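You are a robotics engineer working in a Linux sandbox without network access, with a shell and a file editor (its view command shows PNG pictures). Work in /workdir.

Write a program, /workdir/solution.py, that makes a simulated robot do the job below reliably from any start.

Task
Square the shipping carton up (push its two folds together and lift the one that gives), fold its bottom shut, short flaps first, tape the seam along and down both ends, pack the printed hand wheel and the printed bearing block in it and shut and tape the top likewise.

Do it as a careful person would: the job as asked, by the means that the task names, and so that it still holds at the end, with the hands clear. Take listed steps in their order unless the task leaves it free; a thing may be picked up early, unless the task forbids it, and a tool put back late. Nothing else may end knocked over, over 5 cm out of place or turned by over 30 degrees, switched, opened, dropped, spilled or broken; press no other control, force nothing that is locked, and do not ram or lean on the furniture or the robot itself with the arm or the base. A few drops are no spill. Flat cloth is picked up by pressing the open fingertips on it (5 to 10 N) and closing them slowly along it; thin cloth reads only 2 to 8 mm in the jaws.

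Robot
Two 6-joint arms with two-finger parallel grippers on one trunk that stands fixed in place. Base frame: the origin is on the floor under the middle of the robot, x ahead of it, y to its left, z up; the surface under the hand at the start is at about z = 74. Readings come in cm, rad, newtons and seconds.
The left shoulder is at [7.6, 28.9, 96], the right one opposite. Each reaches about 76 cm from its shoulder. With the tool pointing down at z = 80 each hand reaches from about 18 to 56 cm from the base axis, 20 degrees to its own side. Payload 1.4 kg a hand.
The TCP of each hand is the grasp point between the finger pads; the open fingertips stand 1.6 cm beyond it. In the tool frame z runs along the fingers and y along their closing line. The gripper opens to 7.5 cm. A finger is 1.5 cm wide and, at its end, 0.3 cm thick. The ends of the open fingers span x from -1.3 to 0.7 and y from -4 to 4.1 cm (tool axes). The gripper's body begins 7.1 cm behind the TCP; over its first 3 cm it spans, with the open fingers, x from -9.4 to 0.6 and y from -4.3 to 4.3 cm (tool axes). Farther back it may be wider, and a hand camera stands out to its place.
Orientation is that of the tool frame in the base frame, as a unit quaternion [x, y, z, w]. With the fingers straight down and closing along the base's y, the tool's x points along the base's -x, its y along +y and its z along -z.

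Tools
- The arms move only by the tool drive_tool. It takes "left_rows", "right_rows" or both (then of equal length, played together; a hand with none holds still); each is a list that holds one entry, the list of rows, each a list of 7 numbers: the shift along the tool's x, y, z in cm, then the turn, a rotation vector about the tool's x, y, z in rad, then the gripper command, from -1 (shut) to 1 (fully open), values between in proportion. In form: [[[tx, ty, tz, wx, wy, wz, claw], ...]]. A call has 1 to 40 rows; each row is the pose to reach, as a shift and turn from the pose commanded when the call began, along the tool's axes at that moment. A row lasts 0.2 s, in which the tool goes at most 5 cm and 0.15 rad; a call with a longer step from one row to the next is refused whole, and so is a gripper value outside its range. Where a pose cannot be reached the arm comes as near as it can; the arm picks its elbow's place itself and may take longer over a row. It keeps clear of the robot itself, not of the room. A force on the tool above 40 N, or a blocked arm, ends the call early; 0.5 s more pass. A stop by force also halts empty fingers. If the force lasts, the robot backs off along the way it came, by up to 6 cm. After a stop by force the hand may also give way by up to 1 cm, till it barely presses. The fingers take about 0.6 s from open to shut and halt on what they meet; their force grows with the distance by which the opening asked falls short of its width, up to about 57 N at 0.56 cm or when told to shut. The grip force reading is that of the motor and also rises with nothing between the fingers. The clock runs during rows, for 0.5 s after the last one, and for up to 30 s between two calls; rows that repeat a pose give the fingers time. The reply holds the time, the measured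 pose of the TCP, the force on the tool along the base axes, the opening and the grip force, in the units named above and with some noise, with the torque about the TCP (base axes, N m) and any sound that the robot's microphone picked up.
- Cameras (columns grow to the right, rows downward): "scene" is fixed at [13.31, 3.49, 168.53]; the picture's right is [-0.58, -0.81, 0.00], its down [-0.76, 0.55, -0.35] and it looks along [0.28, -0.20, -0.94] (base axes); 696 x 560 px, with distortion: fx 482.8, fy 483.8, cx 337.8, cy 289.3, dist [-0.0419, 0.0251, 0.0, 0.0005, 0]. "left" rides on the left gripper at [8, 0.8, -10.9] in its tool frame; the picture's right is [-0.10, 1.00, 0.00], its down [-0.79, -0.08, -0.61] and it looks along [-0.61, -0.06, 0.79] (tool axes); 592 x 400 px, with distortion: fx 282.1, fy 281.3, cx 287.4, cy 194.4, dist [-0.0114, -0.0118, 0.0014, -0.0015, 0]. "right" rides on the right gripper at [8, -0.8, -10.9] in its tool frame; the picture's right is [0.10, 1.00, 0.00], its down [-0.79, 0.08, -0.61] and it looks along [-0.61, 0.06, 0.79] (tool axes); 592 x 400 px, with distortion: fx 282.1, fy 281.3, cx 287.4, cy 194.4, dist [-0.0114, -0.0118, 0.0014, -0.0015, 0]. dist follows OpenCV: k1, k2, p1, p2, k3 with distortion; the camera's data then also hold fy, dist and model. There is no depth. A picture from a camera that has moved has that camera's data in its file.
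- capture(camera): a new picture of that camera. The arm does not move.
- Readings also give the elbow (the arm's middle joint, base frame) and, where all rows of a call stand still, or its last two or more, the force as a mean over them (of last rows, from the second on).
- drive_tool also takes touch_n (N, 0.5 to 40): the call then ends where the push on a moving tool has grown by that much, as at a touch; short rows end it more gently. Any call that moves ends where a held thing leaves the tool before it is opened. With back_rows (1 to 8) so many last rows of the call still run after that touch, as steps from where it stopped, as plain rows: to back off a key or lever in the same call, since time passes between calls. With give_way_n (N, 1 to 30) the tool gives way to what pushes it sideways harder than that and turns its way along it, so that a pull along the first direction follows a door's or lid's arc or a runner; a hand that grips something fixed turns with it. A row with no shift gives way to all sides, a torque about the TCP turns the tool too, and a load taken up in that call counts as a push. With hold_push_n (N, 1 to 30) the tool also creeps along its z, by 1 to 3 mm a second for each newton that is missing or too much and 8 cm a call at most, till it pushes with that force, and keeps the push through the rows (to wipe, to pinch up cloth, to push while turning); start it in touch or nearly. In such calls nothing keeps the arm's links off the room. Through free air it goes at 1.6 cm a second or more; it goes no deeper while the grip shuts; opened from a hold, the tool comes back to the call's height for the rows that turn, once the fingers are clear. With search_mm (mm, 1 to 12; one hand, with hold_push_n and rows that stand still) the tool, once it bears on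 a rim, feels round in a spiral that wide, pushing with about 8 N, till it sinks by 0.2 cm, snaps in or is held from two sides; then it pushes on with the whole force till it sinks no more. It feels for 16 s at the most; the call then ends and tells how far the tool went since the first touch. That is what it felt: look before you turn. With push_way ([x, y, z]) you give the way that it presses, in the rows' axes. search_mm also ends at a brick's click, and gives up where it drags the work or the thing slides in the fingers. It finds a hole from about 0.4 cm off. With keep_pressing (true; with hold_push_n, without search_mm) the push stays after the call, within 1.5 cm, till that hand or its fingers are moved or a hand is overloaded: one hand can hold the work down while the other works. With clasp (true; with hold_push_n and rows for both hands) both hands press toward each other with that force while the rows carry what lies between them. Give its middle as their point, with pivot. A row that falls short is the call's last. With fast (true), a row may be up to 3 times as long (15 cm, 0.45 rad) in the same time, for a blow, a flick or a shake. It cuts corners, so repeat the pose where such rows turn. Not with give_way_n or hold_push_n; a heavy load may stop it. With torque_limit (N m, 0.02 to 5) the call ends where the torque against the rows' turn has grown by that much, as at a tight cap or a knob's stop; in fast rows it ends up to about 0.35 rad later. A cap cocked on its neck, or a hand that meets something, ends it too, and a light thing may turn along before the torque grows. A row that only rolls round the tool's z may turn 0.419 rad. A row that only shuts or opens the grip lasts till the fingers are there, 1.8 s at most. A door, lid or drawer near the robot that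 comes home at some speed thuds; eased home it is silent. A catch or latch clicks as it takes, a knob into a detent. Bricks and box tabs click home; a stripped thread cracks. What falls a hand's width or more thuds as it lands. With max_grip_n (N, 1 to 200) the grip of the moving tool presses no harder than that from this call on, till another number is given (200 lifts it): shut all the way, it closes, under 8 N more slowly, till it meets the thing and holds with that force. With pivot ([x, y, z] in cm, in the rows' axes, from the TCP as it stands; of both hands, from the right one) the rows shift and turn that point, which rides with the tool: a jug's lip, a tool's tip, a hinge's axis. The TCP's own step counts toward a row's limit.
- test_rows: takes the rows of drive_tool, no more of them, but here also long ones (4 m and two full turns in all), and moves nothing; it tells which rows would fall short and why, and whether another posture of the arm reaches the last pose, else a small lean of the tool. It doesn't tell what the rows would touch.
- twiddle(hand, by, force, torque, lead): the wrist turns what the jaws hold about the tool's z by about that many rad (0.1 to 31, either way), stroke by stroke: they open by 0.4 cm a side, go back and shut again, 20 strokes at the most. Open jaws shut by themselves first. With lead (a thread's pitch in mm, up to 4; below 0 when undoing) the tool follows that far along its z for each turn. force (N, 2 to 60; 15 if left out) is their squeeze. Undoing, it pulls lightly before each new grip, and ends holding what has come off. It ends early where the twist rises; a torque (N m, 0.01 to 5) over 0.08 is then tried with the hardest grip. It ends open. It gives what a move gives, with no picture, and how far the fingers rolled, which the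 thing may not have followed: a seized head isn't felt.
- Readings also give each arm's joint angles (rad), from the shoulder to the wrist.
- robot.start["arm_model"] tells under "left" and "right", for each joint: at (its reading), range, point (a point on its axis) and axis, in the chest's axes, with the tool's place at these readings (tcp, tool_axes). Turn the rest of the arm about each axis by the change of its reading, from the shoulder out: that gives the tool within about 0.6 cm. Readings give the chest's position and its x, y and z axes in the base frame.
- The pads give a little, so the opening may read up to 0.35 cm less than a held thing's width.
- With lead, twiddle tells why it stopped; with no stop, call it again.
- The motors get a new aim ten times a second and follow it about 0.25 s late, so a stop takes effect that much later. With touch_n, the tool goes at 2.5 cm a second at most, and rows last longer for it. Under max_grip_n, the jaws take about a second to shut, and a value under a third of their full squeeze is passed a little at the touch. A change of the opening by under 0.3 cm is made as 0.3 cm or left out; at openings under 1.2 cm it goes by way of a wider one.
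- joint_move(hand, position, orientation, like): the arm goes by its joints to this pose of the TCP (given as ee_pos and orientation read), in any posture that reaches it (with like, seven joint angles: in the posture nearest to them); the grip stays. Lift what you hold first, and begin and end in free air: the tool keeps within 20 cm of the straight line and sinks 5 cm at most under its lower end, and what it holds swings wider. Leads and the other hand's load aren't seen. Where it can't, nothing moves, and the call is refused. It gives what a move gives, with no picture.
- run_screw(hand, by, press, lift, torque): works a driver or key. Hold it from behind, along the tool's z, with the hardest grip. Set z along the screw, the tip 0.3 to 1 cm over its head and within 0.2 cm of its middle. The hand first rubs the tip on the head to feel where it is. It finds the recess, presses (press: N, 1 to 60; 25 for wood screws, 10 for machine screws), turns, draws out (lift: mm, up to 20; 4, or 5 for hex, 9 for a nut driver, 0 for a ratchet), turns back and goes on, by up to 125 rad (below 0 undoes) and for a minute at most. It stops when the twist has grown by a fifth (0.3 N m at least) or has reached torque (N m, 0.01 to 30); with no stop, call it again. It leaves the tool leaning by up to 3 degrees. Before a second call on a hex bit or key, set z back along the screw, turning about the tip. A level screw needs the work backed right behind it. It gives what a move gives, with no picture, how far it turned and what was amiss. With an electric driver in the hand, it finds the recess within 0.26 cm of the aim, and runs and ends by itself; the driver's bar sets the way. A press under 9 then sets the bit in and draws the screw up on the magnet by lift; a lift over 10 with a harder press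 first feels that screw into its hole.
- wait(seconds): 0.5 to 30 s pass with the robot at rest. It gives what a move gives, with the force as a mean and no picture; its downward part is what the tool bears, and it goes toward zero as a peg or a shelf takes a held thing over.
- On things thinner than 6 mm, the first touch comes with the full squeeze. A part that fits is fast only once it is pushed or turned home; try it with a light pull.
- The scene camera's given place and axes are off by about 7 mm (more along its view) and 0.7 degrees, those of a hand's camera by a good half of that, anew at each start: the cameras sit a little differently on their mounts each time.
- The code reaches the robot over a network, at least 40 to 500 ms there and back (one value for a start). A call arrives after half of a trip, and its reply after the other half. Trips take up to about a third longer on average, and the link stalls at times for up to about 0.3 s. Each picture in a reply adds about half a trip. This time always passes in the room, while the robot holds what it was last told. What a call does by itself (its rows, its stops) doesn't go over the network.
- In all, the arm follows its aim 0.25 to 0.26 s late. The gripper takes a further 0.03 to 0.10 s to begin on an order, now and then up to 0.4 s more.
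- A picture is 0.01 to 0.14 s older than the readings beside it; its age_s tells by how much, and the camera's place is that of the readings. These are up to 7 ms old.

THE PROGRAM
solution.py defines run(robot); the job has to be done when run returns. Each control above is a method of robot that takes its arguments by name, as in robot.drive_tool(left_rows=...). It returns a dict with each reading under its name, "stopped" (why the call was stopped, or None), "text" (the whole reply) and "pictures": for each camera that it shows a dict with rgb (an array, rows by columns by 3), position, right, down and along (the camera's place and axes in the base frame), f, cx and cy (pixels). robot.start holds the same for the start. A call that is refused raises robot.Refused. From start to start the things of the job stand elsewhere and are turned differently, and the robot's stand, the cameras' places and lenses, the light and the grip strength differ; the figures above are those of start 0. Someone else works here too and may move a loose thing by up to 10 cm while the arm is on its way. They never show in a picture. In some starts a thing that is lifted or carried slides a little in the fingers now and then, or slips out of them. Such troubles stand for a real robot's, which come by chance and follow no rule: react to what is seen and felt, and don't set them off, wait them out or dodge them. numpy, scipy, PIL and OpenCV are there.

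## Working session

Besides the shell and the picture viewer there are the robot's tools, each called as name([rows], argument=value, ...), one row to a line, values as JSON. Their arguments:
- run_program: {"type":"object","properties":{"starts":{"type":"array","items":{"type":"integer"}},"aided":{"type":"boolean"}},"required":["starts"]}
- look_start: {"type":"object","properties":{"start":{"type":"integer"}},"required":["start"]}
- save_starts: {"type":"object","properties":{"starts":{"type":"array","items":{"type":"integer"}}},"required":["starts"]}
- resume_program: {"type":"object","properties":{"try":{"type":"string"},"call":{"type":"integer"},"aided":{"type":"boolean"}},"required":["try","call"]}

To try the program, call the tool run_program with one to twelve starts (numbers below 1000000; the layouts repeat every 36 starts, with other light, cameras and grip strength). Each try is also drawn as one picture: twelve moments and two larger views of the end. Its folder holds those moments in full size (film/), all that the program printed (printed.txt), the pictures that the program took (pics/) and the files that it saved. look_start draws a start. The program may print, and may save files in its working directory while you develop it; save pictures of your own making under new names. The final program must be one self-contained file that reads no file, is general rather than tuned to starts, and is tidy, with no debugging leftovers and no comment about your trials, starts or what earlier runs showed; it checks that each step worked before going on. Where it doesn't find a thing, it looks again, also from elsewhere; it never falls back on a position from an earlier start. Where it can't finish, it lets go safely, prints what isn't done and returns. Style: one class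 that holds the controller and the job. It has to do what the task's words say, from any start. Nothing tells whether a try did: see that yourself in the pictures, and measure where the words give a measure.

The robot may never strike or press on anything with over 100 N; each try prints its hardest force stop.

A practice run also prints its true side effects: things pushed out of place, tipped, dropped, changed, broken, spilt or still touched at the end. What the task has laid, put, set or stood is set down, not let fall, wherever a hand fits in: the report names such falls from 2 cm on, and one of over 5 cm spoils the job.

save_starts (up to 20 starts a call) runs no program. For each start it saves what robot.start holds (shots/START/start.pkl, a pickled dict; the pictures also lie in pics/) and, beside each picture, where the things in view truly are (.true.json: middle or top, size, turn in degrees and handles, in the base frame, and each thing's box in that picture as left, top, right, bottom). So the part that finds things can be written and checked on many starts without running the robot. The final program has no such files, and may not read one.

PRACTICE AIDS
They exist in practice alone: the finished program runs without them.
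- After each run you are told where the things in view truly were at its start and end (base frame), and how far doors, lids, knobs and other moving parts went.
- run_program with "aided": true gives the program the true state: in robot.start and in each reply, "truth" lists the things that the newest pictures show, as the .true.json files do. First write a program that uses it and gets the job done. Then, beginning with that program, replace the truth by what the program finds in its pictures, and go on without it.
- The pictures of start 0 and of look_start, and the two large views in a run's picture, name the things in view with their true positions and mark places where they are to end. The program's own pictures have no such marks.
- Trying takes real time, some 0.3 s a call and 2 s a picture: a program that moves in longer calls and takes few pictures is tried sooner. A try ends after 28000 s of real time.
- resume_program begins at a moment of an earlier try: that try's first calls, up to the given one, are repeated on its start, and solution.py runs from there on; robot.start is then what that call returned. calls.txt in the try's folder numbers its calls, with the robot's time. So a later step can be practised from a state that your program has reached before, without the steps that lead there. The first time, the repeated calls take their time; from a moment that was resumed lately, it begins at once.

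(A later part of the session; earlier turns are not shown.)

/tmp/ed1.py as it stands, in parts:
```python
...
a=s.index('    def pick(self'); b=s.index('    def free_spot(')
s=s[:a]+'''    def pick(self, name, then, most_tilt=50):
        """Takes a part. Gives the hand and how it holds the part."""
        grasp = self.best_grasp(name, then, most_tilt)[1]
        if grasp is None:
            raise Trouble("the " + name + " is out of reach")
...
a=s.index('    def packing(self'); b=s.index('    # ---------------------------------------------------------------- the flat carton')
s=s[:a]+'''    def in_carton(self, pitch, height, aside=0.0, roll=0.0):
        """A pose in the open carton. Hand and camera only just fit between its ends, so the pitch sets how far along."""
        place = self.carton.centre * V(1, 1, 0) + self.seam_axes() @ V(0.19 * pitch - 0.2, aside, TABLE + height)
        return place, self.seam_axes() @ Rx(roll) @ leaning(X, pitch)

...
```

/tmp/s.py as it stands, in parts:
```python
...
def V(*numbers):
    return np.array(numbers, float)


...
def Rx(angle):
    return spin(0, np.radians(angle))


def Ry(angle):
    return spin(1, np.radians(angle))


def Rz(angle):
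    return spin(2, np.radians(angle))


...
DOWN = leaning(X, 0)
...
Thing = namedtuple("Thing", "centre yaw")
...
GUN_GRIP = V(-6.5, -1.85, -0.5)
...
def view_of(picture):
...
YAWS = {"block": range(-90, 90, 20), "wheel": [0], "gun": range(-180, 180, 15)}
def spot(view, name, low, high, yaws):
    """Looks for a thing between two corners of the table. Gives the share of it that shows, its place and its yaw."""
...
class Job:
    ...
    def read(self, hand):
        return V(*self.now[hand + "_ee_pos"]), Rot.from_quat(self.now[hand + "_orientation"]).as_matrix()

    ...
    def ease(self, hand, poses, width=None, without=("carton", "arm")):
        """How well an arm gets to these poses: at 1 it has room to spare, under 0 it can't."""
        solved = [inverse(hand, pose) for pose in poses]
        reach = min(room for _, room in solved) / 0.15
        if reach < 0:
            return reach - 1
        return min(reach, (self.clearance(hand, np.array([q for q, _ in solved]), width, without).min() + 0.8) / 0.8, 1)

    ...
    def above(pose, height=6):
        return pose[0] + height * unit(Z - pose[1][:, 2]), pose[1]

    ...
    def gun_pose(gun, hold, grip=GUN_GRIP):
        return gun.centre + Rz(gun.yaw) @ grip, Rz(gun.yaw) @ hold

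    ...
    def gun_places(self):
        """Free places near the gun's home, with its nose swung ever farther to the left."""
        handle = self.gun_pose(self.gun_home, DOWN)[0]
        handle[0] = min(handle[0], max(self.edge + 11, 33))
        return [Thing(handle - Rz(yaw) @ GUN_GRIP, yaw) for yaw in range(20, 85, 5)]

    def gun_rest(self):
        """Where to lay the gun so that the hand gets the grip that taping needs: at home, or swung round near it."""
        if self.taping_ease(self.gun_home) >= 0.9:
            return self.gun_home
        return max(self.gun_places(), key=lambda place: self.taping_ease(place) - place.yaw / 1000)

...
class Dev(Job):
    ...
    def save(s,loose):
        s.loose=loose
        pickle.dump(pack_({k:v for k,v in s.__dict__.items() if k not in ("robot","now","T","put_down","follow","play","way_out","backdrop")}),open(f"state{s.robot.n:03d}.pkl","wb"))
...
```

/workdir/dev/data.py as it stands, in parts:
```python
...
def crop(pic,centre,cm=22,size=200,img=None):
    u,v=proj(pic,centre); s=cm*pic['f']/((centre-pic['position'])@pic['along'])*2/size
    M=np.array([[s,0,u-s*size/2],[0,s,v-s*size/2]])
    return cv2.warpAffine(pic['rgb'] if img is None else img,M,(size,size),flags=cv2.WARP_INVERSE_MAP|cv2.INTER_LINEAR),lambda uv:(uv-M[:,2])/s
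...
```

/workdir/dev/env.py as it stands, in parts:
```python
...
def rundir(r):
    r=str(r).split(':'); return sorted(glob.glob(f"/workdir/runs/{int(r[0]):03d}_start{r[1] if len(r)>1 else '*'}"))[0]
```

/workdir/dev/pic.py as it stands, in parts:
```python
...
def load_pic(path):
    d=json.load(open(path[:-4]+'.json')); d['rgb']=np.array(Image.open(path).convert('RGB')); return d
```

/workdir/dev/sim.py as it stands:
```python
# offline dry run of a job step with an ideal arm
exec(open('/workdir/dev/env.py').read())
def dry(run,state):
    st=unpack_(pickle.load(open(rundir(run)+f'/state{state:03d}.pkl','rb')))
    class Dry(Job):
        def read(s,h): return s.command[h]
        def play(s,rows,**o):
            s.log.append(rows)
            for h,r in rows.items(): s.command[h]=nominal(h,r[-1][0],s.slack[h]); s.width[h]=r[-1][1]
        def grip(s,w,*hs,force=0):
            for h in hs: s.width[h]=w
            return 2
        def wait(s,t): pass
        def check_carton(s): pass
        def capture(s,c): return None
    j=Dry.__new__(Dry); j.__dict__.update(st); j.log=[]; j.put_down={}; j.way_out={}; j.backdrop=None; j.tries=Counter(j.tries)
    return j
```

```bash
cd /workdir && sed -n 255,300p src/1_geo.py; sed -n 1,262p src/2_ctrl.py
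```

```text
    low, high = local.min(0) - BOARD / 2, local.max(0) + BOARD / 2
    return carton.centre + carton.axes @ (low + high) / 2, carton.axes, (high - low) / 2


# Loose things lie at a middle and a yaw. The gun's axes run to its nose, to the left of that and up as it lies.
Thing = namedtuple("Thing", "centre yaw")
PARTS = ("block", "wheel")
SIZE = {"block": V(7.2, 2.8, 3.4), "wheel": V(5.1, 5.1, 3.0), "gun": V(30.7, 12.5, 5.8)}
GUN_BALLS = np.array([(3.6, 0.75, 0, 6), (-13, -1.85, 0, 3), (-9, -1.85, 0, 3), (-4.5, -1.85, 0, 3),
                      (10.3, -2.5, 0, 3), (13.6, -4, 1.4, 2.2), (13.6, -4, -1.4, 2.2)])
GUN_GRIP = V(-6.5, -1.85, -0.5)
GUN_HOLD = Ry(-10) @ DOWN @ Rz(180)  # the tool's axes in the gun's while taping
GUN_WEIGHT, GUN_MIDDLE = 4.3, V(1.5, 0, 0)
ROLLER, ROLLER_RADIUS = V(14.15, -5.05, 0), 1.2
REACH = LONG + 2.2  # from the carton's middle to the roller on an end wall
# The roller's outermost places (along, beside and over the seam) and the gun's pitch there.
FAR_WAY = ((7.5, -14, -3, 86), (15, 0, -3, 88), (13, 0, -5.2, 88), (13.5, 0, 3, 86), (7.6, 0, 1.2, 82))
NEAR_WAY = ((-7.7, 0, 1.2, 48), (-14.5, 0, -1, 36), (-13, 0, -5.2, 36))
SEAM_PITCH = (-11, -9.5, -7, -2, 3, 9), (36, 42, 50, 65, 78, 83)  # places along the seam, and the gun's pitch there
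ASIDE = (0, 0.9, -0.9, 1.8, -1.8, 2.9, -2.9, 4, -4)  # where to try beside the seam if the tape doesn't take


def thing_balls(name, thing):
    balls = {"gun": GUN_BALLS, "wheel": np.array([(0, 0, -0.5, 2.8)]),
             "block": np.array([(-2, 0, -0.5, 2.1), (0, 0, 0, 2), (2, 0, -0.5, 2.1)])}[name]
    return np.column_stack([thing.centre + balls[:, :3] @ Rz(thing.yaw).T, balls[:, 3]])


class Trouble(Exception):
    """A step did not go as it should."""


class Job:
    def __init__(self, robot):
        self.robot, self.now = robot, robot.start
        self.slack = {hand: np.zeros(6) for hand in HANDS}
        self.command = {hand: self.read(hand) for hand in HANDS}
        self.width, self.adrift = {hand: 7.5 for hand in HANDS}, set()
        self.load = {hand: None for hand in HANDS}  # balls that cover what a hand holds
        self.put_down, self.way_out = {}, {}  # for a hand, how to be rid of what it holds, and how to leave the work
        self.random = np.random.default_rng(0)
        self.heard, self.trouble = "", "none"
        self.eye, self.lens_error = V(*robot.start["pictures"]["scene"]["position"]), np.zeros(4)
        self.backdrop = None  # the scene camera's first view, without the carton
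        self.overhead = unit(self.eye - MIDDLE)[2] > 0.35  # else only the hands' cameras are of use
        self.edge, self.side = 20.0, 30.0  # the table's near and left edges
        self.leaflet = Thing(V(57, 8, TABLE), 0)  # the middle of its foot
        self.carton, self.seen = None, None  # as it should lie, and as it was last seen
        self.things, self.stands = {}, {}
        self.seen_close = None  # a thing that a hand's camera has just placed better than the scene camera can
        self.gun_home, self.gun_taken = None, False
        self.packed, self.taped, self.rolled = set(), 0, False  # rolled: taped, but not yet seen to be
        self.tries, self.failed_grasps = Counter(), []
        self.jammed, self.short_folds = False, 0  # the short flaps: barred by a long one, and how often pushed in
        self.crease_height = 0.8  # of the flat carton's fold, for the fingertips
        self.trim = np.zeros(3)  # of the roller's command against its reading
        self.offset = np.zeros(3)  # of the roller's reading against the truth

    # ---------------------------------------------------------------- controller

    def read(self, hand):
        return V(*self.now[hand + "_ee_pos"]), Rot.from_quat(self.now[hand + "_orientation"]).as_matrix()

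    def reading(self, hand):
        return actual(hand, self.read(hand), self.slack[hand])

    def aim(self, hand):
        return actual(hand, self.command[hand], self.slack[hand])

    def joints(self, hand):
        """Joint angles, with the give that the motors don't read."""
        read, told = inverse(hand, self.reading(hand))[0], inverse(hand, self.aim(hand))[0]
        return read + FLEX * np.clip(read - told, -0.3, 0.3)

    def pose(self, hand):
        return forward(hand, self.joints(hand))

    def tip(self, hand):
        p, R = self.pose(hand)
        return p + R @ TIP

    def play(self, rows, **options):
        """Drives the hands through rows of (pose, opening)."""
        commands = {hand: [(nominal(hand, pose, self.slack[hand]), width) for pose, width in row]
                    for hand, row in rows.items()}
        self.heard = ""
        for first in range(0, max(map(len, rows.values())), 40):
            batch = {hand: commands[hand][first:first + 40] for hand in rows}
            call = {}
            for hand in batch:
                p0, R0 = self.command[hand]
                call[hand + "_rows"] = [[
                    [*map(float, R0.T @ (p - p0)), *map(float, Rot.from_matrix(R0.T @ R).as_rotvec()),
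                     float(np.clip(width / 3.75 - 1, -1, 1))] for (p, R), width in batch[hand]]]
            self.now = self.robot.drive_tool(**call, **options)
            self.heard += "".join(line for line in self.now["text"].split("\n") if "heard" in line)
            stop = self.now["stopped"]
            short = re.search(r"(\w+) hand out of reach.*?row (\d+).*?short by ([\d.]+) cm", self.now["text"])
            for hand in batch:
                poses = [self.command[hand]] + [pose for pose, _ in batch[hand]]
                self.command[hand], self.width[hand] = batch[hand][-1]
                if short:  # that row was the call's last
                    reached, missed = poses[int(short[2]) - 1:][:2]
                    lack = float(short[3]) / max(apart(reached, missed)[0], float(short[3]), 0.01)
                    self.command[hand] = between(missed, reached, lack * (hand == short[1]))
                    self.adrift.add(short[1])
                    if max(apart(self.command[hand], commands[hand][-1][0]) / V(3, 0.3)) > 1:
                        stop = stop or "the " + short[1] + " arm was held back"
            if stop:
                for hand in HANDS if self.now["stopped"] else batch:
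                    self.command[hand] = self.read(hand)
                    self.adrift.add(hand)
                loosed = re.search(r"row (\d+) \((\w+) hand\): the held thing left", stop)
                if not loosed or self.load[loosed[2]] is not None or self.width[loosed[2]] < 1:
                    raise Trouble(stop)
                done = first + int(loosed[1]) - 1  # open fingers have only left what they pushed
                self.follow({hand: [(*row[done][0], row[done][1])] for hand, row in rows.items()}, hold=0)
                return self.play({hand: row[done:] for hand, row in rows.items()}, **options)

    def settle(self, hand):
        """Rows count from the last command, which is only roughly known after a stop: this sets it anew."""
        p, R = self.command[hand]
        with suppress(self.robot.Refused):
            self.now = self.robot.joint_move(hand=hand, position=p.tolist(),
                                             like=list(self.now[hand + "_joint angles"]),
                                             orientation=Rot.from_matrix(R).as_quat().tolist())
            self.adrift.remove(hand)

    def follow(self, ways, speed=2.0, turn=0.11, hold=1, **options):
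        """Moves the hands in step along straight lines. A way is a list of poses, each with an opening or without."""
        last = {hand: (*self.aim(hand), self.width[hand]) for hand in ways}
        rows = {hand: [] for hand in ways}
        for stops in zip(*ways.values()):
            goal = {hand: (*stop, last[hand][2])[:3] for hand, stop in zip(ways, stops)}
            count = max(1, *[int(np.ceil(max(apart(last[hand], goal[hand]) / V(speed, turn)))) for hand in ways])
            for hand, share in product(ways, np.arange(1, count + 1) / count):
                width = last[hand][2] + share * (goal[hand][2] - last[hand][2])
                rows[hand].append((between(last[hand], goal[hand], share), width))
            last = goal
        self.play({hand: row + row[-1:] * hold for hand, row in rows.items()}, **options)

    def touch(self, hand, goal, lead=1.0):
        """Moves a hand toward a goal in short steps. Tells whether it met something after the lead, in which the
        joints' friction builds up."""
        start = self.aim(hand)
        way, length = unit(goal[0] - start[0]), np.linalg.norm(goal[0] - start[0])
        free = None
        for gone in np.arange(lead, length + 0.2, 0.35):
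            self.follow({hand: [between(start, goal, gone / length)]}, speed=0.5, hold=2)
            push = -V(*self.now[hand + "_wrist_force"]) @ way
            free = min(push, 4) if free is None else free
            if push > max(free, 0) + 3.2:
                return True
        return False

    def shifted(self, hand, shift):
        return self.aim(hand)[0] + shift, self.aim(hand)[1]

    def grip(self, width, *hands, force=200):
        self.play({hand: [(self.aim(hand), width)] * 5 for hand in hands}, max_grip_n=force)
        return min(self.now[hand + "_width"] for hand in hands)

    def wait(self, seconds):
        self.now = self.robot.wait(seconds=seconds)

    # ---------------------------------------------------------------- free moves

    def foot(self, y):
        """How far out the table is free in front of the leaflet."""
        x, middle, _ = self.leaflet.centre
        return x - 1 - sin(self.leaflet.yaw) * np.clip(y - middle, -21, 21)

    def clearance(self, hand, q, width=None, without=(), other=None):
        """Room between an arm at these joint angles and everything else; other is the other arm's joint angles."""
        middles, radii = arm_balls(hand, q, self.width[hand] if width is None else width, self.load[hand])
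        x, y, z = np.moveaxis(middles, -1, 0)
        room = [np.where(x > self.edge - radii, z - TABLE, 99),
                np.max([(self.foot(y) - x) * cos(LEAN) + (z - TABLE) * sin(LEAN), z - 101,
                        y - self.leaflet.centre[1] - 22], 0),
                np.where(np.arange(len(radii)) < 4, 99, box_distance(middles, TRUNK)),
                np.linalg.norm(middles[..., :2] - POST, axis=-1) - POST_RADIUS]
        if self.carton and "carton" not in without:
            room.append(box_distance(middles, carton_box(self.carton)))
        balls = [thing_balls(name, thing) for name, thing in self.things.items() if name not in without]
        for ball in balls:
            room.append((np.linalg.norm(middles[..., None, :] - ball[:, :3], axis=-1) - ball[:, 3]).min(-1))
        if "arm" not in without:
            second = OTHER[hand]
            there, sizes = arm_balls(second, self.joints(second) if other is None else other, self.width[second],
                                     self.load[second])
            room.append((np.linalg.norm(middles[..., None, :] - there[..., None, :, :], axis=-1) - sizes).min(-1) - 1)
        body = np.linalg.norm(middles[..., None, 12:, :] - middles[..., :6, None, :], axis=-1) - radii[:6, None]
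        stretch = (x[..., 10] - 6) * np.cos(q[..., 0]) - (SIDE[hand] * y[..., 10] - 30) * np.sin(q[..., 0])
        return np.min([(np.min(room, 0) - radii).min(-1), (body - radii[12:]).min((-1, -2)) + 1.5, stretch - 8], 0)

    def route(self, hand, start, goal, other):
        """Closely spaced joint angles from start to goal: a straight line, bowed to keep clear of everything."""
        ends = self.clearance(hand, np.array([start, goal]), other=other) - 0.2

        def path(bows, step):
            share = np.linspace(0, 1, int(np.abs(goal - start).max() / step) + 8)[:, None]
            return start + share * (goal - start) + np.sin(np.pi * share * V(1, 2)) @ np.reshape(bows, (-1, 2, 6))

        def lack(q, margin, growth):
            need = np.min([room + growth * np.abs(q - end).max(-1) for room, end in zip(ends, (start, goal))], 0)
            beyond = np.maximum(LOW + 0.01 - q, q - HIGH + 0.01).max(-1)
            short = np.minimum(need, margin) - self.clearance(hand, q, other=other)
            return np.maximum(short, 0) + 30 * np.maximum(beyond, 0)

        def cost(bows):
            q = path(bows, 0.12)
            middles = arm_balls(hand, q, self.width[hand], self.load[hand])[0][..., 12:, :]
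            length = np.linalg.norm(np.diff(middles, axis=1), axis=-1).sum(1).mean(-1)
            return length + 0.5 * middles[..., -1, 2].max(1) + 8 * (lack(q, 3, 15) ** 2).sum(1)

        def slope(bows):
            costs = cost(bows + np.vstack([np.zeros(12), 0.005 * np.eye(12)]))
            return costs[0], (costs[1:] - costs[0]) / 0.005
        if lack(path(np.zeros(12), 0.04), 3, 15).max() < 0.3:
            return path(np.zeros(12), 0.04)[0]
        for spread, margin in ((0, 2), (0.2, 2), (0.35, 1.2), (0.5, 1.2), (0.35, 0.3), (0.7, 0.3), (0.7, 0)):
            tries = self.random.normal(0, spread, (60 if spread else 1, 12)) * np.repeat((1, 0.4), 6)
            bows = minimize(slope, tries[np.argmin(cost(tries))], jac=True, method="L-BFGS-B", options={"maxfun": 25}).x
            if lack(path(bows, 0.04), margin, 3 * margin).max() < 0.3:
                return np.clip(path(bows, 0.04)[0], LOW, HIGH)
        raise Trouble("there is no free way for the " + hand + " arm")

    def travel(self, goals, speed=4.0):
        """Takes the hands through free air to their goals: poses, each with an opening or without."""
        if any(inverse(hand, goal)[1] < 0 for hand, goal in goals.items()):
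            raise Trouble("a pose is out of reach")
        at = {hand: np.clip(inverse(hand, self.aim(hand))[0], LOW + 0.01, HIGH - 0.01) for hand in HANDS}
        ends = {hand: inverse(hand, goal)[0] for hand, goal in goals.items()}
        order = sorted(goals, key=lambda hand: -min(3, self.clearance(hand, ends[hand], other=at[OTHER[hand]])))
        rows, steps = {}, {}
        for hand in order:
            q = self.route(hand, at[hand], ends[hand], at[OTHER[hand]])
            at[hand] = ends[hand]
            poses = list(zip(*forward(hand, q)))
            effort = np.cumsum([0] + [max(apart(a, b) / V(speed, speed / 32)) + 1e-9 for a, b in zip(poses, poses[1:])])
            marks = np.linspace(0, effort[-1], int(effort[-1]) + 2)[1:]
            steps[hand] = np.column_stack([np.interp(marks, effort, joint) for joint in q.T])
        count = max(map(len, steps.values()))
        padded = {hand: np.vstack([q] + [q[-1:]] * (count - len(q))) for hand, q in steps.items()}
        together = len(goals) == 2 and self.clearance("left", padded["left"], other=padded["right"]).min() >= min(
            2, self.clearance("left", padded["left"][[0, -1]], other=padded["right"][[0, -1]]).min() - 0.3)
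        for hand in order:
            rows[hand] = [(pose, self.width[hand])
                          for pose in zip(*forward(hand, (padded if together else steps)[hand]))]
            rows[hand] += [(rows[hand][-1][0], (*goals[hand], self.width[hand])[2])]
        for group in [order] if together else [[hand] for hand in order]:
            self.play({hand: rows[hand] for hand in group})
        for hand in sorted(self.adrift & set(goals)):
            self.settle(hand)

    def ease(self, hand, poses, width=None, without=("carton", "arm")):
        """How well an arm gets to these poses: at 1 it has room to spare, under 0 it can't."""
        solved = [inverse(hand, pose) for pose in poses]
        reach = min(room for _, room in solved) / 0.15
        if reach < 0:
            return reach - 1
        return min(reach, (self.clearance(hand, np.array([q for q, _ in solved]), width, without).min() + 0.8) / 0.8, 1)

    def best_pair(self, options, width):
        """Of several ways for each hand, the two that the arms can best go at the same time."""
        rated = [[(self.ease(hand, way, width), way,
                   arm_balls(hand, [inverse(hand, pose)[0] for pose in way], width)[0][:, :16])
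                  for way in options[hand]] for hand in HANDS]

        def merit(pair):
            (ease, _, left), (other_ease, _, right) = pair
            room = (np.linalg.norm(left[:, :, None] - right[:, None], axis=-1) - RADII[:16, None] - RADII[:16]).min()
            return 2 * min(ease, other_ease, room / 2 - 0.5) + 0.1 * (ease + other_ease)
        return {hand: way for hand, (_, way, _) in zip(HANDS, max(product(*rated), key=merit))}

    def give_room(self, hand):
        """Takes the other arm out of this one's way."""
        other = OTHER[hand]
        if SIDE[other] * self.aim(other)[0][1] < 35:
            self.travel({other: (V(30, 48 * SIDE[other], 97), Rz(35 * SIDE[other]) @ DOWN)})

    def withdraw(self, hand):
        """Draws a hand straight back from what it touches. Fingers leave the way they point, or upward."""
        if hand in self.way_out:
            self.way_out.pop(hand)()
        if self.clearance(hand, self.joints(hand)) > 3:
            return
        p, R = self.reading(hand)
        self.follow({hand: [(p, R)]}, hold=0)
        if self.load[hand] is None and self.now[hand + "_grasp_force"] > 5 and self.now[hand + "_width"] > 0.1:
            self.grip(4, hand)
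        ways = [unit(up * Z - R[:, 2]) for up in (0, 0.5, 1, 3)]
        if self.load[hand] is not None and len(self.load[hand]) > 1:
            ways = [Z] + [unit(heading(angle) + up * Z) for angle in range(0, 360, 45) for up in (0.2, 1)]
```

```bash
cd /workdir && sed -n 160,240p src/3_see.py; sed -n 265,304p src/4_steps.py; cat dev/devx.py; ls dev; grep -n "def gun_model" -A32 src/1z_vision.py | head -70
```

```text
        view = self.capture("scene")
        self.lens_error[2:] += project(view, carton.centre) - project(view, self.carton.centre)

    def locate(self, view, name, near=None, least=0.5):
        """A part or the gun as it shows in a view, anywhere on the table or near a place; or None."""
        low, high = ((16, -80 if name == "gun" else -50), (82, 36)) if near is None else (near - 12, near + 12)
        found = spot(view, name, low, high, YAWS[name])
        if name == "block" and found[0] < 0.48:
            found = top_rated(found, spot(view, "block on its side", low, high, range(-180, 180, 20)))
        share, place, yaw = found
        return Thing(place + SIZE[name][2] / 2 * Z, yaw) if share > least and place[0] > self.edge - 2 else None

    def find(self, name):
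        """Looks for a loose thing all over the table. A part may be in the carton."""
        areas = [V(*product((28, 45, 62), range(-64, -15, 12) if name == "gun" else range(-22, 27, 12), [TABLE]))]
        if name in PARTS and self.top_is_up():
            areas.insert(0, self.carton.centre + V(*product((-4, 4), (-4, 4), [-3])))
        found = (self.locate(view, name, least=0.35 if name in PARTS else 0.5)
                 for view in chain(*map(self.views, areas)))
        thing = next(filter(None, found), None)
        if thing and not (name in self.packed and self.holds(thing)):
            self.things[name] = thing
            self.packed.discard(name)
        elif name not in self.packed:
            raise Trouble("the " + name + " is not to be seen")

    def holds(self, thing):
        return self.top_is_up() and box_distance(thing.centre + Z, carton_box(self.carton)) < 0

    def find_missing(self):
        for name in sorted(set(SIZE) - set(self.things) - self.packed):
            self.find(name)

    def see_close(self, hand, name):
        """Looks at a thing with the hand that is about to take it."""
        known = self.things.pop(name)
        thing = self.locate(self.capture(hand), name, known.centre, 0.15 if name == "gun" else 0.3)
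        if thing is None:
            raise Trouble("the " + name + " is gone")
        turned = wrap(thing.yaw - known.yaw, 360 if name == "gun" else 180) * (name != "wheel")
        shift = thing.centre - known.centre
        off = np.linalg.norm(shift + (Rz(known.yaw + turned) - Rz(known.yaw)) @ GUN_GRIP * (name == "gun"))
        if off > 2.5 or abs(turned) > 20:
            self.things[name], self.seen_close = thing, name
            raise Trouble("the " + name + " was moved")
        trust = np.interp(max(off, abs(turned) / 7), (1.2, 2.5), (0.35, 0.8))
        self.things[name] = Thing(known.centre + trust * shift, known.yaw + trust * turned)
        return self.things[name]

    def see_carton(self):
        """Sees how the carton lies now, starting from how it should, and where the other things are. Gives the view."""
        for view in self.views(np.vstack([panels(self.carton), panels(self.seen)]).reshape(-1, 3)):
            judge = carton_judge(view)
            folded = standing(self.carton) and self.seen.flaps[int(self.top_is_up()), ::2].min() > 40
            bends = range(42, 97, 6) if folded else range(-30, 121, 6)
            merit, carton = fit_carton(judge, self.carton, 1.3, bends)
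            for limit, guesses in ((0.08, lambda: [fit_carton(judge, self.carton, 4)[1], self.seen]),
                                   (0.2, lambda: tumbled(view, judge, self.seen))):
                for guess in guesses() if misfit(view, carton) > limit else []:
                    merit, carton = top_rated((merit + 10, carton), fit_carton(judge, guess, 2, bends))
                    merit = judge(carton)
            if misfit(view, carton) < 0.25 and in_sight(view, carton) > 0.6:
                self.carton = self.seen = carton
                self.jammed = self.jammed and carton.flaps[int(self.top_is_up()), 1::2].min() < 15
                if self.rolled:
                    self.taped, self.rolled = self.taped + bool(not standing(carton) or tape_shows(view, carton)), False
                for name in set(self.things) - {self.seen_close}:
                    thing = self.things[name]
                    self.things[name] = self.locate(blanked(view, carton), name, thing.centre, 0.62) or thing
                self.seen_close = None
                return view
        raise Trouble("the carton is not to be seen")

    def check_carton(self):
        """Makes sure that the carton was not moved while the hands came to it."""
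        if not self.overhead:
            return
        judge = carton_judge(self.capture("scene"))
        merit, carton = fit_carton(judge, self.carton, 4)
        if merit > judge(self.carton) + 45 and apart(carton, self.carton)[0] > 2:
            self.carton = carton
        self.clear_away(outlines + [hand] + self.work_room())

    def slide_along(self, way):
        """Presses on the flat carton with both hands and slides it through places and yaws."""
        yaw = way[0][1]
        spot = heading(90 - np.clip(yaw / 2, -45, 45)) * (12 if abs(yaw) > 45 else 15)

        def presses(hand, back, tilt):
            tips = np.array([(place + Rz(turn) @ (SIDE[hand] * spot - back * X)) * V(1, 1, 0) for place, turn in way])
            drags = [unit(b - a + 1e-6) for a, b in zip(tips, tips[1:])]
            stops = [(tips[0], 4, 0 * Z), (tips[0], 0.5, 0 * Z), (tips[0], -0.3, -4 * Z),
                     *[(tip + 0.5 * drag, -0.3, 2 * drag - 4 * Z) for tip, drag in zip(tips[1:], drags)],
                     (tips[-1], 0.3, 0 * Z), (tips[-1], 4, 0 * Z)]
            foot = V(6, 30 * SIDE[hand], 0)
            poses = [(*touching(hand, tip + (TABLE + 0.9 + height) * Z, leaning(unit(tip - foot), tilt), force), 0)
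                     for tip, height, force in stops]
            return self.ease(hand, poses, 0) - back / 30 - tilt / 300, poses
        choices = list(product((0, 4) if abs(yaw) < 45 else (0,), (15, 28, 40)))
        ways = {hand: top_rated(presses(hand, *choice) for choice in choices)[1] for hand in HANDS}
        self.travel({hand: ways[hand][0] for hand in HANDS})
        self.check_carton()
        self.follow({hand: ways[hand][1:-2] for hand in HANDS}, speed=1.2, hold=2)
        self.follow({hand: ways[hand][-2:] for hand in HANDS}, speed=1.2, hold=0)
        self.carton = resting(way[-1][0], LYING, self.carton.shear, self.carton.flaps)

    @staticmethod
    def fold_grip(hand, yaw, tilt=35):
        """The tool's axes for pushing on a fold of the lying carton."""
        return Rz(yaw) @ Rx(-SIDE[hand] * tilt) @ Ry(-15 * (hand == "right")) @ DOWN

    def at_fold(self, hand, place, force=(0, 0, 0), tilt=35):
        """The command that puts the shut fingertips at a place beside the lying carton."""
        return (*touching(hand, place, self.fold_grip(hand, azimuth(self.carton.axes[:, 2]), tilt), force), 0)

    def set_on_table(self, hand, place):
        """Lowers the fingertips to a place on the table. Gives the place at which the hand feels it."""
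        if not self.touch(hand, self.at_fold(hand, place - 1.5 * Z), 2.8):
            raise Trouble("the " + hand + " hand does not find the table")
        return self.tip(hand)

import pickle, base64, time, traceback
from scipy.optimize import least_squares
np.set_printoptions(precision=1, suppress=True, linewidth=200)
NAMES={"block":"printed bearing block","wheel":"printed hand wheel","gun":"red tape gun"}
class Spy:
    def __init__(s,robot,job): s.r=robot; s.start=robot.start if not CFG.get('state') else {**robot.start,'pictures':{'scene':{'position':(0,0,0)}}}; s.Refused=robot.Refused; s.n=CFG.get("call",0); s.job=job
    def __getattr__(s,k):
        f=getattr(s.r,k)
        def g(**a):
            r=f(**a); s.n+=1; s.job.spy(k,a,r); return r
        return g
def things_of(r):
    t=r.get("truth"); t=t["things"] if isinstance(t,dict) else t
    return {x["name"]:x for x in t or []}
LAST=[2.0]
def true_carton(T,guess):
    obs=[]
    for k,w in enumerate(("front","left","back","right")):
        n="shipping carton"+("" if w=="front" else f" {w} wall")
        if n in T: obs.append((k,0,V(*T[n]["centre"])))
        for e,end in ((-1,"bottom"),(1,"top")):
            n=f"shipping carton {w} {end} flap"
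            if n in T: obs.append((k,e,V(*T[n]["pivot"])))
    if len(obs)<5:
        if "shipping carton" not in T or "shipping carton inside" not in T: return None
        f=V(*T["shipping carton"]["centre"]); v=V(*T["shipping carton inside"]["top"])-f; a=-heading(T["shipping carton"]["yaw"])
        if abs(v@a)>1.5: return None
        R=Rot.align_vectors([a,unit(v)],[X,unit(V(0,7.6,-4.2))],weights=[1,5])[0].as_matrix(); sh=LAST[0]
        return Carton(f+SHORT*R@V(-cos(sh),sin(sh),0),R,sh,np.full((2,4),np.nan))
    ang={w:T.get(f"shipping carton {w} wall",{}).get("now") for w in ("left","right","back")}
    sh=[a if w!="back" else 180-a for w,a in ang.items() if a is not None]
    def res(x,R0):
        R=Rot.from_rotvec(x[3:6]).as_matrix()@R0; d=V(-cos(x[6]),sin(x[6]),0)
        W=[-SHORT*d,LONG*X,SHORT*d,-LONG*X]
        return np.r_[np.concatenate([x[:3]+R@(W[k]+e*(4.8-.4*(k%2))*Z)-p for k,e,p in obs]),[(x[6]-s)*.3 for s in sh]]
    m=np.mean([o[2] for o in obs],0)
    fits=[(least_squares(res,np.r_[m,0,0,0,sh[0] if sh else 90],args=(R0,)),R0) for R0 in ([guess.axes,guess.axes@Rz(180)] if guess else [LYING,Rz(90)@LYING,Rz(-90)@LYING])]
    f,R0=min(fits,key=lambda f:f[0].cost); x=f.x
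    fl=np.array([[T.get(f"shipping carton {w} {end} flap",{}).get("now",np.nan) for w in ("front","left","back","right")] for end in ("bottom","top")])
    LAST[0]=x[6]
    return Carton(x[:3],Rot.from_rotvec(x[3:6]).as_matrix()@R0,x[6],fl)
def show(c):
    k=np.argmax(abs(c.axes[2])); tilt=np.degrees(np.arccos(min(1,abs(c.axes[2,k]))))
    return f"c={c.centre} up={'+-'[int(c.axes[2,k]<0)]}{'abt'[k]} yaw={azimuth(c.axes[:,2 if k<2 else 0]):.0f} tilt={tilt:.0f} sh={c.shear:.0f} fl="+"|".join(" ".join("-" if np.isnan(v) else f"{v:.0f}" for v in r) for r in np.reshape(c.flaps,(2,-1)))
def pack_(v):
    return ("C",tuple(v)) if isinstance(v,Carton) else ("T",tuple(v)) if isinstance(v,Thing) else {k:pack_(x) for k,x in v.items()} if isinstance(v,dict) else v
def unpack_(v):
    if isinstance(v,tuple) and len(v)==2 and isinstance(v[0],str): return (Carton if v[0]=="C" else Thing)(*v[1])
    return {k:unpack_(x) for k,x in v.items()} if isinstance(v,dict) else v
_sg=sighting
def sighting(view,carton):
    c=_sg(view,carton); open("log.txt","a").write(f"  # SIGHT {c.centre-carton.centre} {np.degrees(Rot.from_matrix(c.axes@carton.axes.T).as_rotvec())} mis{misfit(view,c):.2f}\n"); return c
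class Dev(Job):
    def __init__(s,robot):
        s.T={}; s.flaps=np.zeros((2,4)); s.tag=""; s.k=-1; s.loose=False; s.errs=[]
        super().__init__(Spy(robot,s)); s.T=things_of(robot.start)
        if CFG.get("state"): s.__dict__.update(unpack_(pickle.loads(base64.b64decode(CFG["state"])))); LAST[0]=s.carton.shear if s.carton else 2; s.tries=Counter(s.tries); s.overhead=unit(s.eye-MIDDLE)[2]>0.35
    def spy(s,k,a,r):
        if "truth" in r: s.T=things_of(r)
        line=f"[{s.robot.n}] {k[:5]} t={r.get('time_s')}"
        if k=="drive_tool":
            for h in HANDS:
                if h+"_rows" in a: line+=f" {h[0]}{len(a[h+'_rows'][0])} {V(*r[h+'_ee_pos'])} F{V(*r[h+'_wrist_force'])} w{r[h+'_width']}"
        line+=" "+" ".join(l for l in r["text"].split("\n") if "heard" in l)+(" STOP "+r["stopped"][:120] if r.get("stopped") else "")
        if k=="joint_move": line+=" JOINT "+str(V(*r[a["hand"]+"_ee_pos"]))+str(V(*a["position"]))
        if "reach" in r["text"]: line+="\n  # TEXT "+" ".join(l for l in r["text"].split("\n") if "reach" in l)[:400]
        c=true_carton(s.T,s.carton) if s.carton else None
        if c: line+="\n        "+show(c); s.flaps=np.where(np.isnan(c.flaps),s.flaps,c.flaps)
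        open("log.txt","a").write(line+"\n")
    def play(s,rows,**o):
        c=CFG.get("chunk")
        if not c or "travel" in [t.name for t in traceback.extract_stack()[-3:]]: return super().play(rows,**o)
        for i in range(0,max(map(len,rows.values())),c): super().play({h:r[i:i+c] for h,r in rows.items()},**o)
    def note(s,*a):
        open("log.txt","a").write("  # "+" ".join(map(str,a))+"\n")
    def capture(s,camera):
        v=super().capture(camera)
        pickle.dump(dict(pic=s.now["pictures"][camera],truth=s.T,true=(lambda c:c and tuple(c))(true_carton(s.T,s.carton)),flaps=s.flaps,tag=s.tag,k=s.k,q={h:s.joints(h) for h in HANDS},read={h:s.read(h) for h in HANDS},aim=dict(s.command),slack=dict(s.slack),width={h:s.now[h+"_width"] for h in HANDS},load=s.load,carton=s.carton and tuple(s.carton),things={n:tuple(t) for n,t in s.things.items()},lens=s.lens_error,taped=s.taped),open(f"cap{s.robot.n:03d}_{camera}.pkl","wb"))
        return v
    def true_thing(s,name):
        t=s.T.get(NAMES[name]); return t and Thing(V(*t["centre"]),t["yaw"])
    def see_carton(s):
        want=s.carton; v=super().see_carton(); c=true_carton(s.T,s.carton); x=""
        if c: x=f"ERR {(s.carton.centre-c.centre)[:2]} {np.degrees(apart(c,s.carton)[1]):.0f} sh{wrap(s.carton.shear-c.shear):.0f}"; s.errs.append((s.carton.centre-c.centre)[:2])
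        for n,t in s.things.items():
            u=s.true_thing(n)
            if u and np.linalg.norm((u.centre-t.centre)[:2])>1: x+=f" {n}{(t.centre-u.centre)[:2]}"
        s.note("SEEN",show(s.carton),f"mis{misfit(v,s.carton):.2f}",x); return v
    def see_close(s,hand,name):
        t=super().see_close(hand,name); u=s.true_thing(name); s.note("CLOSE",name,t.centre,round(t.yaw),u and (t.centre-u.centre)); return t
    def roll(s,place,pitch,force=(0,0,0),*a,**k):
        d=super().roll(place,pitch,force,*a,**k); g=s.T.get(NAMES["gun"]); c=true_carton(s.T,s.carton); x=""
        if g and c:
            G=s.pose("right")[1]@GUN_HOLD.T; az=s.long_axis()+wrap(azimuth(c.axes[:,0])-s.long_axis(),180)
            x=(V(*g["centre"])+G@ROLLER-c.centre-4.98*Z)@Rz(az)
            x[1]+=14.15*cos(pitch)*sin(wrap(g["yaw"]-azimuth(G[:,0]),180))*(pitch<80)
        s.note("ROLL",place,round(pitch),V(*force),"read",s.roller()+s.offset,"true~",x,"off",s.offset,"RIP"*d,"SNAP" if "snap" in s.heard else "")
        return d
    def twist(s):
        f=s.follow
        def g(*a,**k): f(*a,**k); s.note("TIPS",round(s.tip("left")[1]-s.tip("right")[1],1))
        s.follow=g
        try: super().twist()
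        finally: del s.follow
    def feel(s,*a):
        super().feel(*a); s.note("FEEL",s.offset)
    def plan_stands(s):
        super().plan_stands(); s.note("PLAN edge",s.edge,"side",s.side,"leaflet",s.leaflet.centre,round(s.leaflet.yaw),"lens",s.lens_error[2:],"slack",*np.degrees(list(s.slack.values())),"st",*[f"{p[0]:.0f},{p[1]:.0f},{y}" for p,y in s.stands.values()])
    def save(s,loose):
        s.loose=loose
        pickle.dump(pack_({k:v for k,v in s.__dict__.items() if k not in ("robot","now","T","put_down","follow","play","way_out","backdrop")}),open(f"state{s.robot.n:03d}.pkl","wb"))
    def next_step(s):
        s.save(False); step=super().next_step()
        if step is None or CFG.get("stop","\0").replace("_"," ") in step[0] or CFG.get("steps",999)<=0:
            print("END",step and step[0],"calls",s.robot.n,"t",round(s.now["time_s"]),"err",np.median(s.errs,0) if s.errs else ""); return None
        if "steps" in CFG: CFG["steps"]-=1
        s.k+=1; s.tag=step[0]; s.note("STEP",s.k,s.tag,"call",s.robot.n); return step
    def let_loose(s):
        s.save(True); s.note("LOOSE"); super().let_loose()
    def attempt(s,*actions):
        def wrapped(a):
            def f():
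                try: a()
                except (Trouble,s.robot.Refused) as e:
                    tb=traceback.extract_tb(e.__traceback__); m=f"T{s.k} {s.tag[:22]} @{s.robot.n}: {str(e)[:75]} "+">".join(t.name for t in tb[1:-1] if t.name not in("play","follow","<lambda>"))
                    print(m); s.note(m); raise
            return f
        return super().attempt(*map(wrapped,actions))
def run(robot):
    job=globals()[CFG.get("cls","Dev")](robot)
    if job.loose:
        for h in HANDS:
            if job.load[h] is not None: job.put_down[h]=lambda: None
        any(job.attempt(job.let_loose,job.see_carton,job.find_missing) for _ in range(3))
    job.run()
base.py
build.py
cp.py
data.py
devx.py
devx_old.py
dry.py
dry2.py
e1.py
e10.py
e11.py
e12.py
e13.py
e14.py
e15.py
e16.py
e17.py
e18.py
e19.py
e2.py
e20.py
e21.py
e22.py
e23.py
e24.py
e25.py
e26.py
e27.py
e28.py
e29.py
e2b.py
e2c.py
e2d.py
e3.py
e30.py
e31.py
e3b.py
e3c.py
e4.py
e40.py
e41.py
e42.py
e43.py
e44.py
e45.py
e46.py
e47.py
e48.py
e5.py
e50.py
e51.py
e52.py
e53.py
e54.py
e55.py
e56.py
e57.py
e58.py
e59.py
e6.py
e60.py
e61.py
e62.py
e63.py
e64.py
e65.py
e66.py
e67.py
e68.py
e69.py
e7.py
e70.py
e73.py
e74.py
e75.py
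e77.py
e8.py
e9.py
ed.py
edges.pkl
edges.py
endv.py
env.py
film.py
last.py
lay.py
lg.py
mk.py
mk.sh
mont.py
old_steps_lean.py
pic.py
s1.py
s2.py
s3.py
s4.py
shifts.pkl
show.sh
sim.py
tc.py
tc2.py
tidy.py
top.py
ts.py
w1.py
x1.py
x2.py
x3.py
x4.py
x5.py
x6.py
x60.py
x61.py
x71.py
x72.py
x76.py
```

```bash
cd /workdir && cat dev/env.py dev/pic.py | head -40; cat dev/x76.py; grep -n "^def touching" -B12 -A12 src/1_geo.py; grep -n "^def leaning" -A6 src/1_geo.py; grep -n "gun" src/1z_vision.py | head -20; sed -n 262,275p src/2_ctrl.py
```

```text
import sys,glob,pickle; sys.path.insert(0,'/workdir/dev')
from build import build
exec(compile(build([]),'/tmp/s.py','exec')); open('/tmp/s.py','w').write(build([]))
def rundir(r):
    r=str(r).split(':'); return sorted(glob.glob(f"/workdir/runs/{int(r[0]):03d}_start{r[1] if len(r)>1 else '*'}"))[0]
exec(open('/workdir/dev/env.py').read())
import json
from PIL import Image
def load_pic(path):
    d=json.load(open(path[:-4]+'.json')); d['rgb']=np.array(Image.open(path).convert('RGB')); return d
class Drop(Dev):
    def play(s,rows,**o):
        names=[t.name for t in traceback.extract_stack()[-4:]]
        if names[-3:-1]==["tape","travel"] and list(rows)==["right"] and "left" in s.way_out and s.tries["drop%d"%s.taped]==0:
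            s.tries["drop%d"%s.taped]=1
            k=int(np.random.default_rng(int(abs(s.eye[0])*1000)+s.taped).integers(5,14))
            r=rows["right"]; super().play({"right":r[:k]+[(p,6) for p,_ in r[k:k+3]]})
            s.wait(1); s.grip(0,"right"); raise Trouble(f"staged drop at row {k}")
        super().play(rows,**o)
    def find(s,name):
        super().find(name)
        if name=="gun": t=s.things[name]; u=s.true_thing(name); print("gun found",t.centre,round(t.yaw),"true",u and u.centre,u and u.yaw)
191-
192-
193-def pushing(hand, pose, *loads):
194-    """The command under which the soft arm rests at this pose and exerts the loads: (point in tool axes, force)."""
195-    q = inverse(hand, pose)[0]
196-    p, R = forward(hand, q + 1e-5 * np.vstack([np.zeros(6), np.eye(6)]))
197-    for point, force in loads:
198-        moved = p + R @ point
199-        q = q + (moved[1:] - moved[0]) @ force * 1e3 / STIFFNESS
200-    return forward(hand, q)
201-
202-
203:def touching(hand, place, R, force=(0, 0, 0), tip=TIP):
204-    """The command that puts the fingertips at a place, pushing with a force."""
205-    pose = (place - R @ tip, R)
206-    return pushing(hand, pose, (tip, force)) if np.any(force) and inverse(hand, pose)[1] > -0.1 else pose
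207-
208-
209-def arm_balls(hand, q, width, load=None):
210-    """Middles and radii of the balls that cover an arm and its load (balls in tool axes)."""
211-    mirror = V(1, -SIDE[hand], 1)
212-    finger = BALLS[4][:, :3] + V(0, width / 2, 0)
213-    tool = [BALLS[3][:, :3] * mirror, finger, finger * V(1, -1, 1)] + ([] if load is None else [load[:, :3]])
214-    local = [balls[:, :3] * mirror for balls in BALLS[:3]] + [np.vstack(tool)]
215-    middles = [p[..., None, :] + points @ np.swapaxes(R, -1, -2) for (p, R), points in zip(links(hand, q), local)]
79:def leaning(toward, tilt):
80-    """Fingers that point down and lean toward a level direction, with the camera under them."""
81-    return frame(toward * sin(tilt) - Z * cos(tilt), -toward)
82-
83-
84-def between(a, b, share):
85-    turn = Rot.from_matrix(a[1].T @ b[1]).as_rotvec()
244:    "gun": [(red, [HANDLE, drum(3.6, 0.75, 3.7, (5.5,))]), (red_or_orange, [HANDLE, drum(3.6, 0.75, 5.4, (0.5, 5.4))])],
249:YAWS = {"block": range(-90, 90, 20), "wheel": [0], "gun": range(-180, 180, 15)}
272:    if name == "gun":  # a sheen may pale its roll, and only its handle tells how it is turned
            ways = [Z] + [unit(heading(angle) + up * Z) for angle in range(0, 360, 45) for up in (0.2, 1)]
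        options = []
        for way, length in product(ways, (4, 8, 12, 17)):
            solved = [inverse(hand, (p + share * length * way, R)) for share in (0.3, 0.6, 1)]
            if min(reach for _, reach in solved) > 0:
                room = np.minimum(self.clearance(hand, np.array([q for q, _ in solved])), 3.5)
                options.append((room @ (0.1, 0.1, 1) - length / 30, (p + length * way, R)))
        if options:
            self.follow({hand: [top_rated(options)[1]]}, speed=1.2)
```

```bash
cd /workdir && cat > /tmp/t1.py <<'E'
exec(open('/workdir/dev/pic.py').read())
p=load_pic('/workdir/runs/132_start368/pics/235_scene.png'); v=view_of(p)
print(spot(v,'gun',(16,-80),(82,36),YAWS['gun']))
im=Image.open('/workdir/runs/132_start368/pics/235_scene.png').crop((360,140,600,340)).resize((960,800),Image.BICUBIC); im.save('/tmp/a.png')
E
python3 /tmp/t1.py
```

```text
(0.625068919417909, array([ 63.3, -30.5,  74. ]), np.float64(147.12795106554748))
```

View /tmp/a.png

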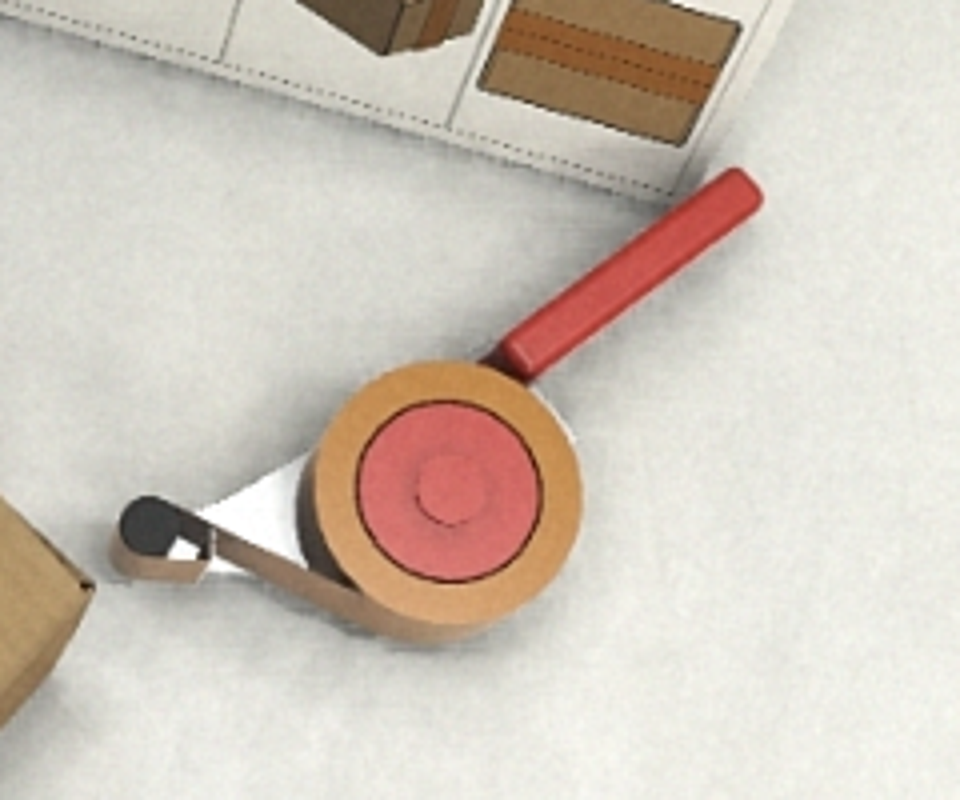

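```bash
cd /workdir && ls -d runs/128* runs/131* && cat > /tmp/t2.py <<'E'
exec(open('/workdir/dev/sim.py').read())
import os
d=rundir('131:351'); L=open(d+'/log.txt').read()
n=int(re.search(r'STEP \d+ (?:lay the gun ready|tape the bottom) call (\d+)',L)[1])
j=dry('131:351',n); print(j.edge,j.leaflet,j.carton.centre,j.gun_home)
j.edge=31; j.leaflet=Thing(V(78,-16,74),0)
gun=Thing(V(63.3,-30.5,76.9),147); j.things['gun']=gun
for flip in (0,180):
  for roll in (-30,-20,-10,0,10,20,30):
    row=[]
    for pitch in (-60,-48,-36,-24,-12,0,12,24,36,48,60):
        hold=Rx(roll)@Ry(-pitch)@DOWN@Rz(flip); p=j.gun_pose(gun,hold)
        row.append(j.ease('right',[p,j.above(p,8)],5.2,('gun','arm')))
    print(flip,roll,np.round(row,1))
E
python3 /tmp/t2.py
```

```text
runs/128_start337
runs/128_start345
runs/128_start346
runs/128_start347
runs/128_start348
runs/128_start349
runs/131_start351
runs/131_start357
runs/131_start393
runs/131_start429
24.25 Thing(centre=array([ 66.6, -15.3,  74. ]), yaw=np.float64(0.04778305372439906)) [41.6 -7.5 86.6] Thing(centre=array([ 46.4, -43.6,  76.9]), yaw=np.float64(9.798735433809437))
0 -30 [ -3.1  -3.   -3.2  -3.6  -4.2  -5.1  -6.1  -9.3 -13.1 -16.7 -19.9]
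0 -20 [ -3.9  -3.7  -3.7  -3.9  -4.3  -4.9  -6.6 -10.3 -13.9 -17.3 -20.3]
0 -10 [ -4.7  -4.3  -4.1  -4.1  -4.3  -4.7  -8.  -11.5 -14.9 -18.  -20.9]
0 0 [ -5.5  -4.9  -4.4  -4.2  -4.2  -6.2  -9.5 -12.8 -16.  -19.  -21.6]
0 10 [ -6.3  -5.4  -4.7  -4.3  -4.7  -7.9 -11.2 -14.3 -17.3 -20.  -22.3]
0 20 [ -7.2  -5.9  -4.9  -4.3  -6.6  -9.8 -12.9 -15.8 -18.6 -21.  -23.2]
0 30 [ -8.   -6.4  -5.   -5.1  -8.4 -11.6 -14.6 -17.4 -19.9 -22.2 -24. ]
180 -30 [ -0.5   0.6   0.5   0.3  -3.7  -7.  -10.8 -14.5 -17.9 -21.  -23.6]
180 -20 [ -0.5   1.    0.9  -1.9  -4.8  -8.2 -11.8 -15.3 -18.4 -21.3 -23.7]
180 -10 [ -0.4   1.    0.6  -3.2  -6.2  -9.6 -13.  -16.2 -19.1 -21.7 -24. ]
180 0 [ -0.2   1.   -1.8  -4.6  -7.8 -11.1 -14.3 -17.3 -19.9 -22.3 -24.3]
180 10 [ -0.    0.5  -3.2  -6.2  -9.5 -12.7 -15.7 -18.4 -20.9 -23.  -24.7]
180 20 [  0.2  -1.8  -4.7  -8.  -11.3 -14.4 -17.2 -19.7 -21.9 -23.7 -25.1]
180 30 [  0.5  -3.   -6.4  -9.9 -13.1 -16.  -18.7 -21.  -22.9 -24.4 -25.6]
```

```bash
cd /workdir && grep -h "gun found" runs/128*/printed.txt; cat > /tmp/t3.py <<'E'
exec(open('/workdir/dev/sim.py').read())
from multiprocessing import Pool
d=rundir('131:351'); L=open(d+'/log.txt').read()
n=int(re.search(r'STEP \d+ (?:lay the gun ready|tape the bottom) call (\d+)',L)[1])
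j=dry('131:351',n)
j.edge=29; j.leaflet=Thing(V(76,-16,74),0); j.gun_home=Thing(V(48.8,-52.7,76.9),13)
j.carton=j.carton._replace(centre=V(42.7,-8.2,86.4)); j.things={'gun':j.gun_home}
goal=j.gun_rest(); print(goal)
def best(a):
    x,y,yaw=a; gun=Thing(V(x,y,76.9),yaw); out=-99
    for (flip,pitch),roll,back in product(chain(product([0],(0,12,24,36)),product([180],(0,12,-12,-24))),(0,-10,-20),(0,2.5)):
        hold,grip=Rx(roll)@Ry(-pitch)@DOWN@Rz(flip),GUN_GRIP-back*X
        p=j.gun_pose(gun,hold,grip); e=j.ease('right',[p,j.above(p,8)],5.2,('gun','arm'))
        if e<=max(out,0): continue
        for place in [goal]+j.gun_places()[::4]:
            p=j.gun_pose(place,hold,grip); out=max(out,min(e,j.ease('right',[p,j.above(p,8)],5.2,('gun','arm'))))
        if out>0.5: break
    return out
yaws=range(-180,180,30); xs=(36,42,48,54,60,66); ys=(-55,-45,-35)
A=list(product(xs,ys,yaws)); t=time.time()
R=np.reshape(Pool(4).map(best,A),(len(xs),len(ys),-1)); print(time.time()-t)
print(list(yaws))
for i,x in enumerate(xs): print(x,'   '.join(''.join('#' if v>0.3 else '+' if v>0 else '.' for v in r) for r in R[i]))
E
python3 /tmp/t3.py
```

```text
gun found [ 43.9 -33.1  76.9] 15 true [ 43.5 -33.7  76.9] 15.0
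gun found [ 42.8 -36.9  76.9] 51 true [ 42.4 -37.4  76.9] 49.0
gun found [ 59.9 -44.7  76.9] 130 true [ 60.1 -44.7  76.9] 131.0
gun found [ 49.7 -48.   76.9] 33 true [ 49.8 -48.2  76.9] 33.0
gun found [ 53.7 -40.3  76.9] 76 true [ 53.8 -40.5  76.9] 74.0
gun found [ 45.6 -33.5  76.9] 71 true None None
gun found [ 39.3 -36.1  76.9] 50 true [ 39.8 -36.4  76.9] 50.0
gun found [ 51.1 -49.4  76.9] 31 true [ 51.3 -49.5  76.9] 32.0
gun found [ 54.9 -46.1  76.9] 57 true [ 55.2 -46.1  76.9] 56.0
gun found [ 48.3 -48.4  76.9] 35 true None None
gun found [ 45.  -52.9  76.9] 55 true [ 45.2 -52.7  76.9] 52.0
Thing(centre=array([ 45.1, -51.5,  76.9]), yaw=25)
0.7123489379882812
[-180, -150, -120, -90, -60, -30, 0, 30, 60, 90, 120, 150]
36 ############   ############   ############
42 ############   ############   ############
48 ############   ############   ############
54 .+.########.   ############   ############
60 ...+#####...   ...+#######.   ..+.########
66 ....####....   ....#####...   ....#####...
```

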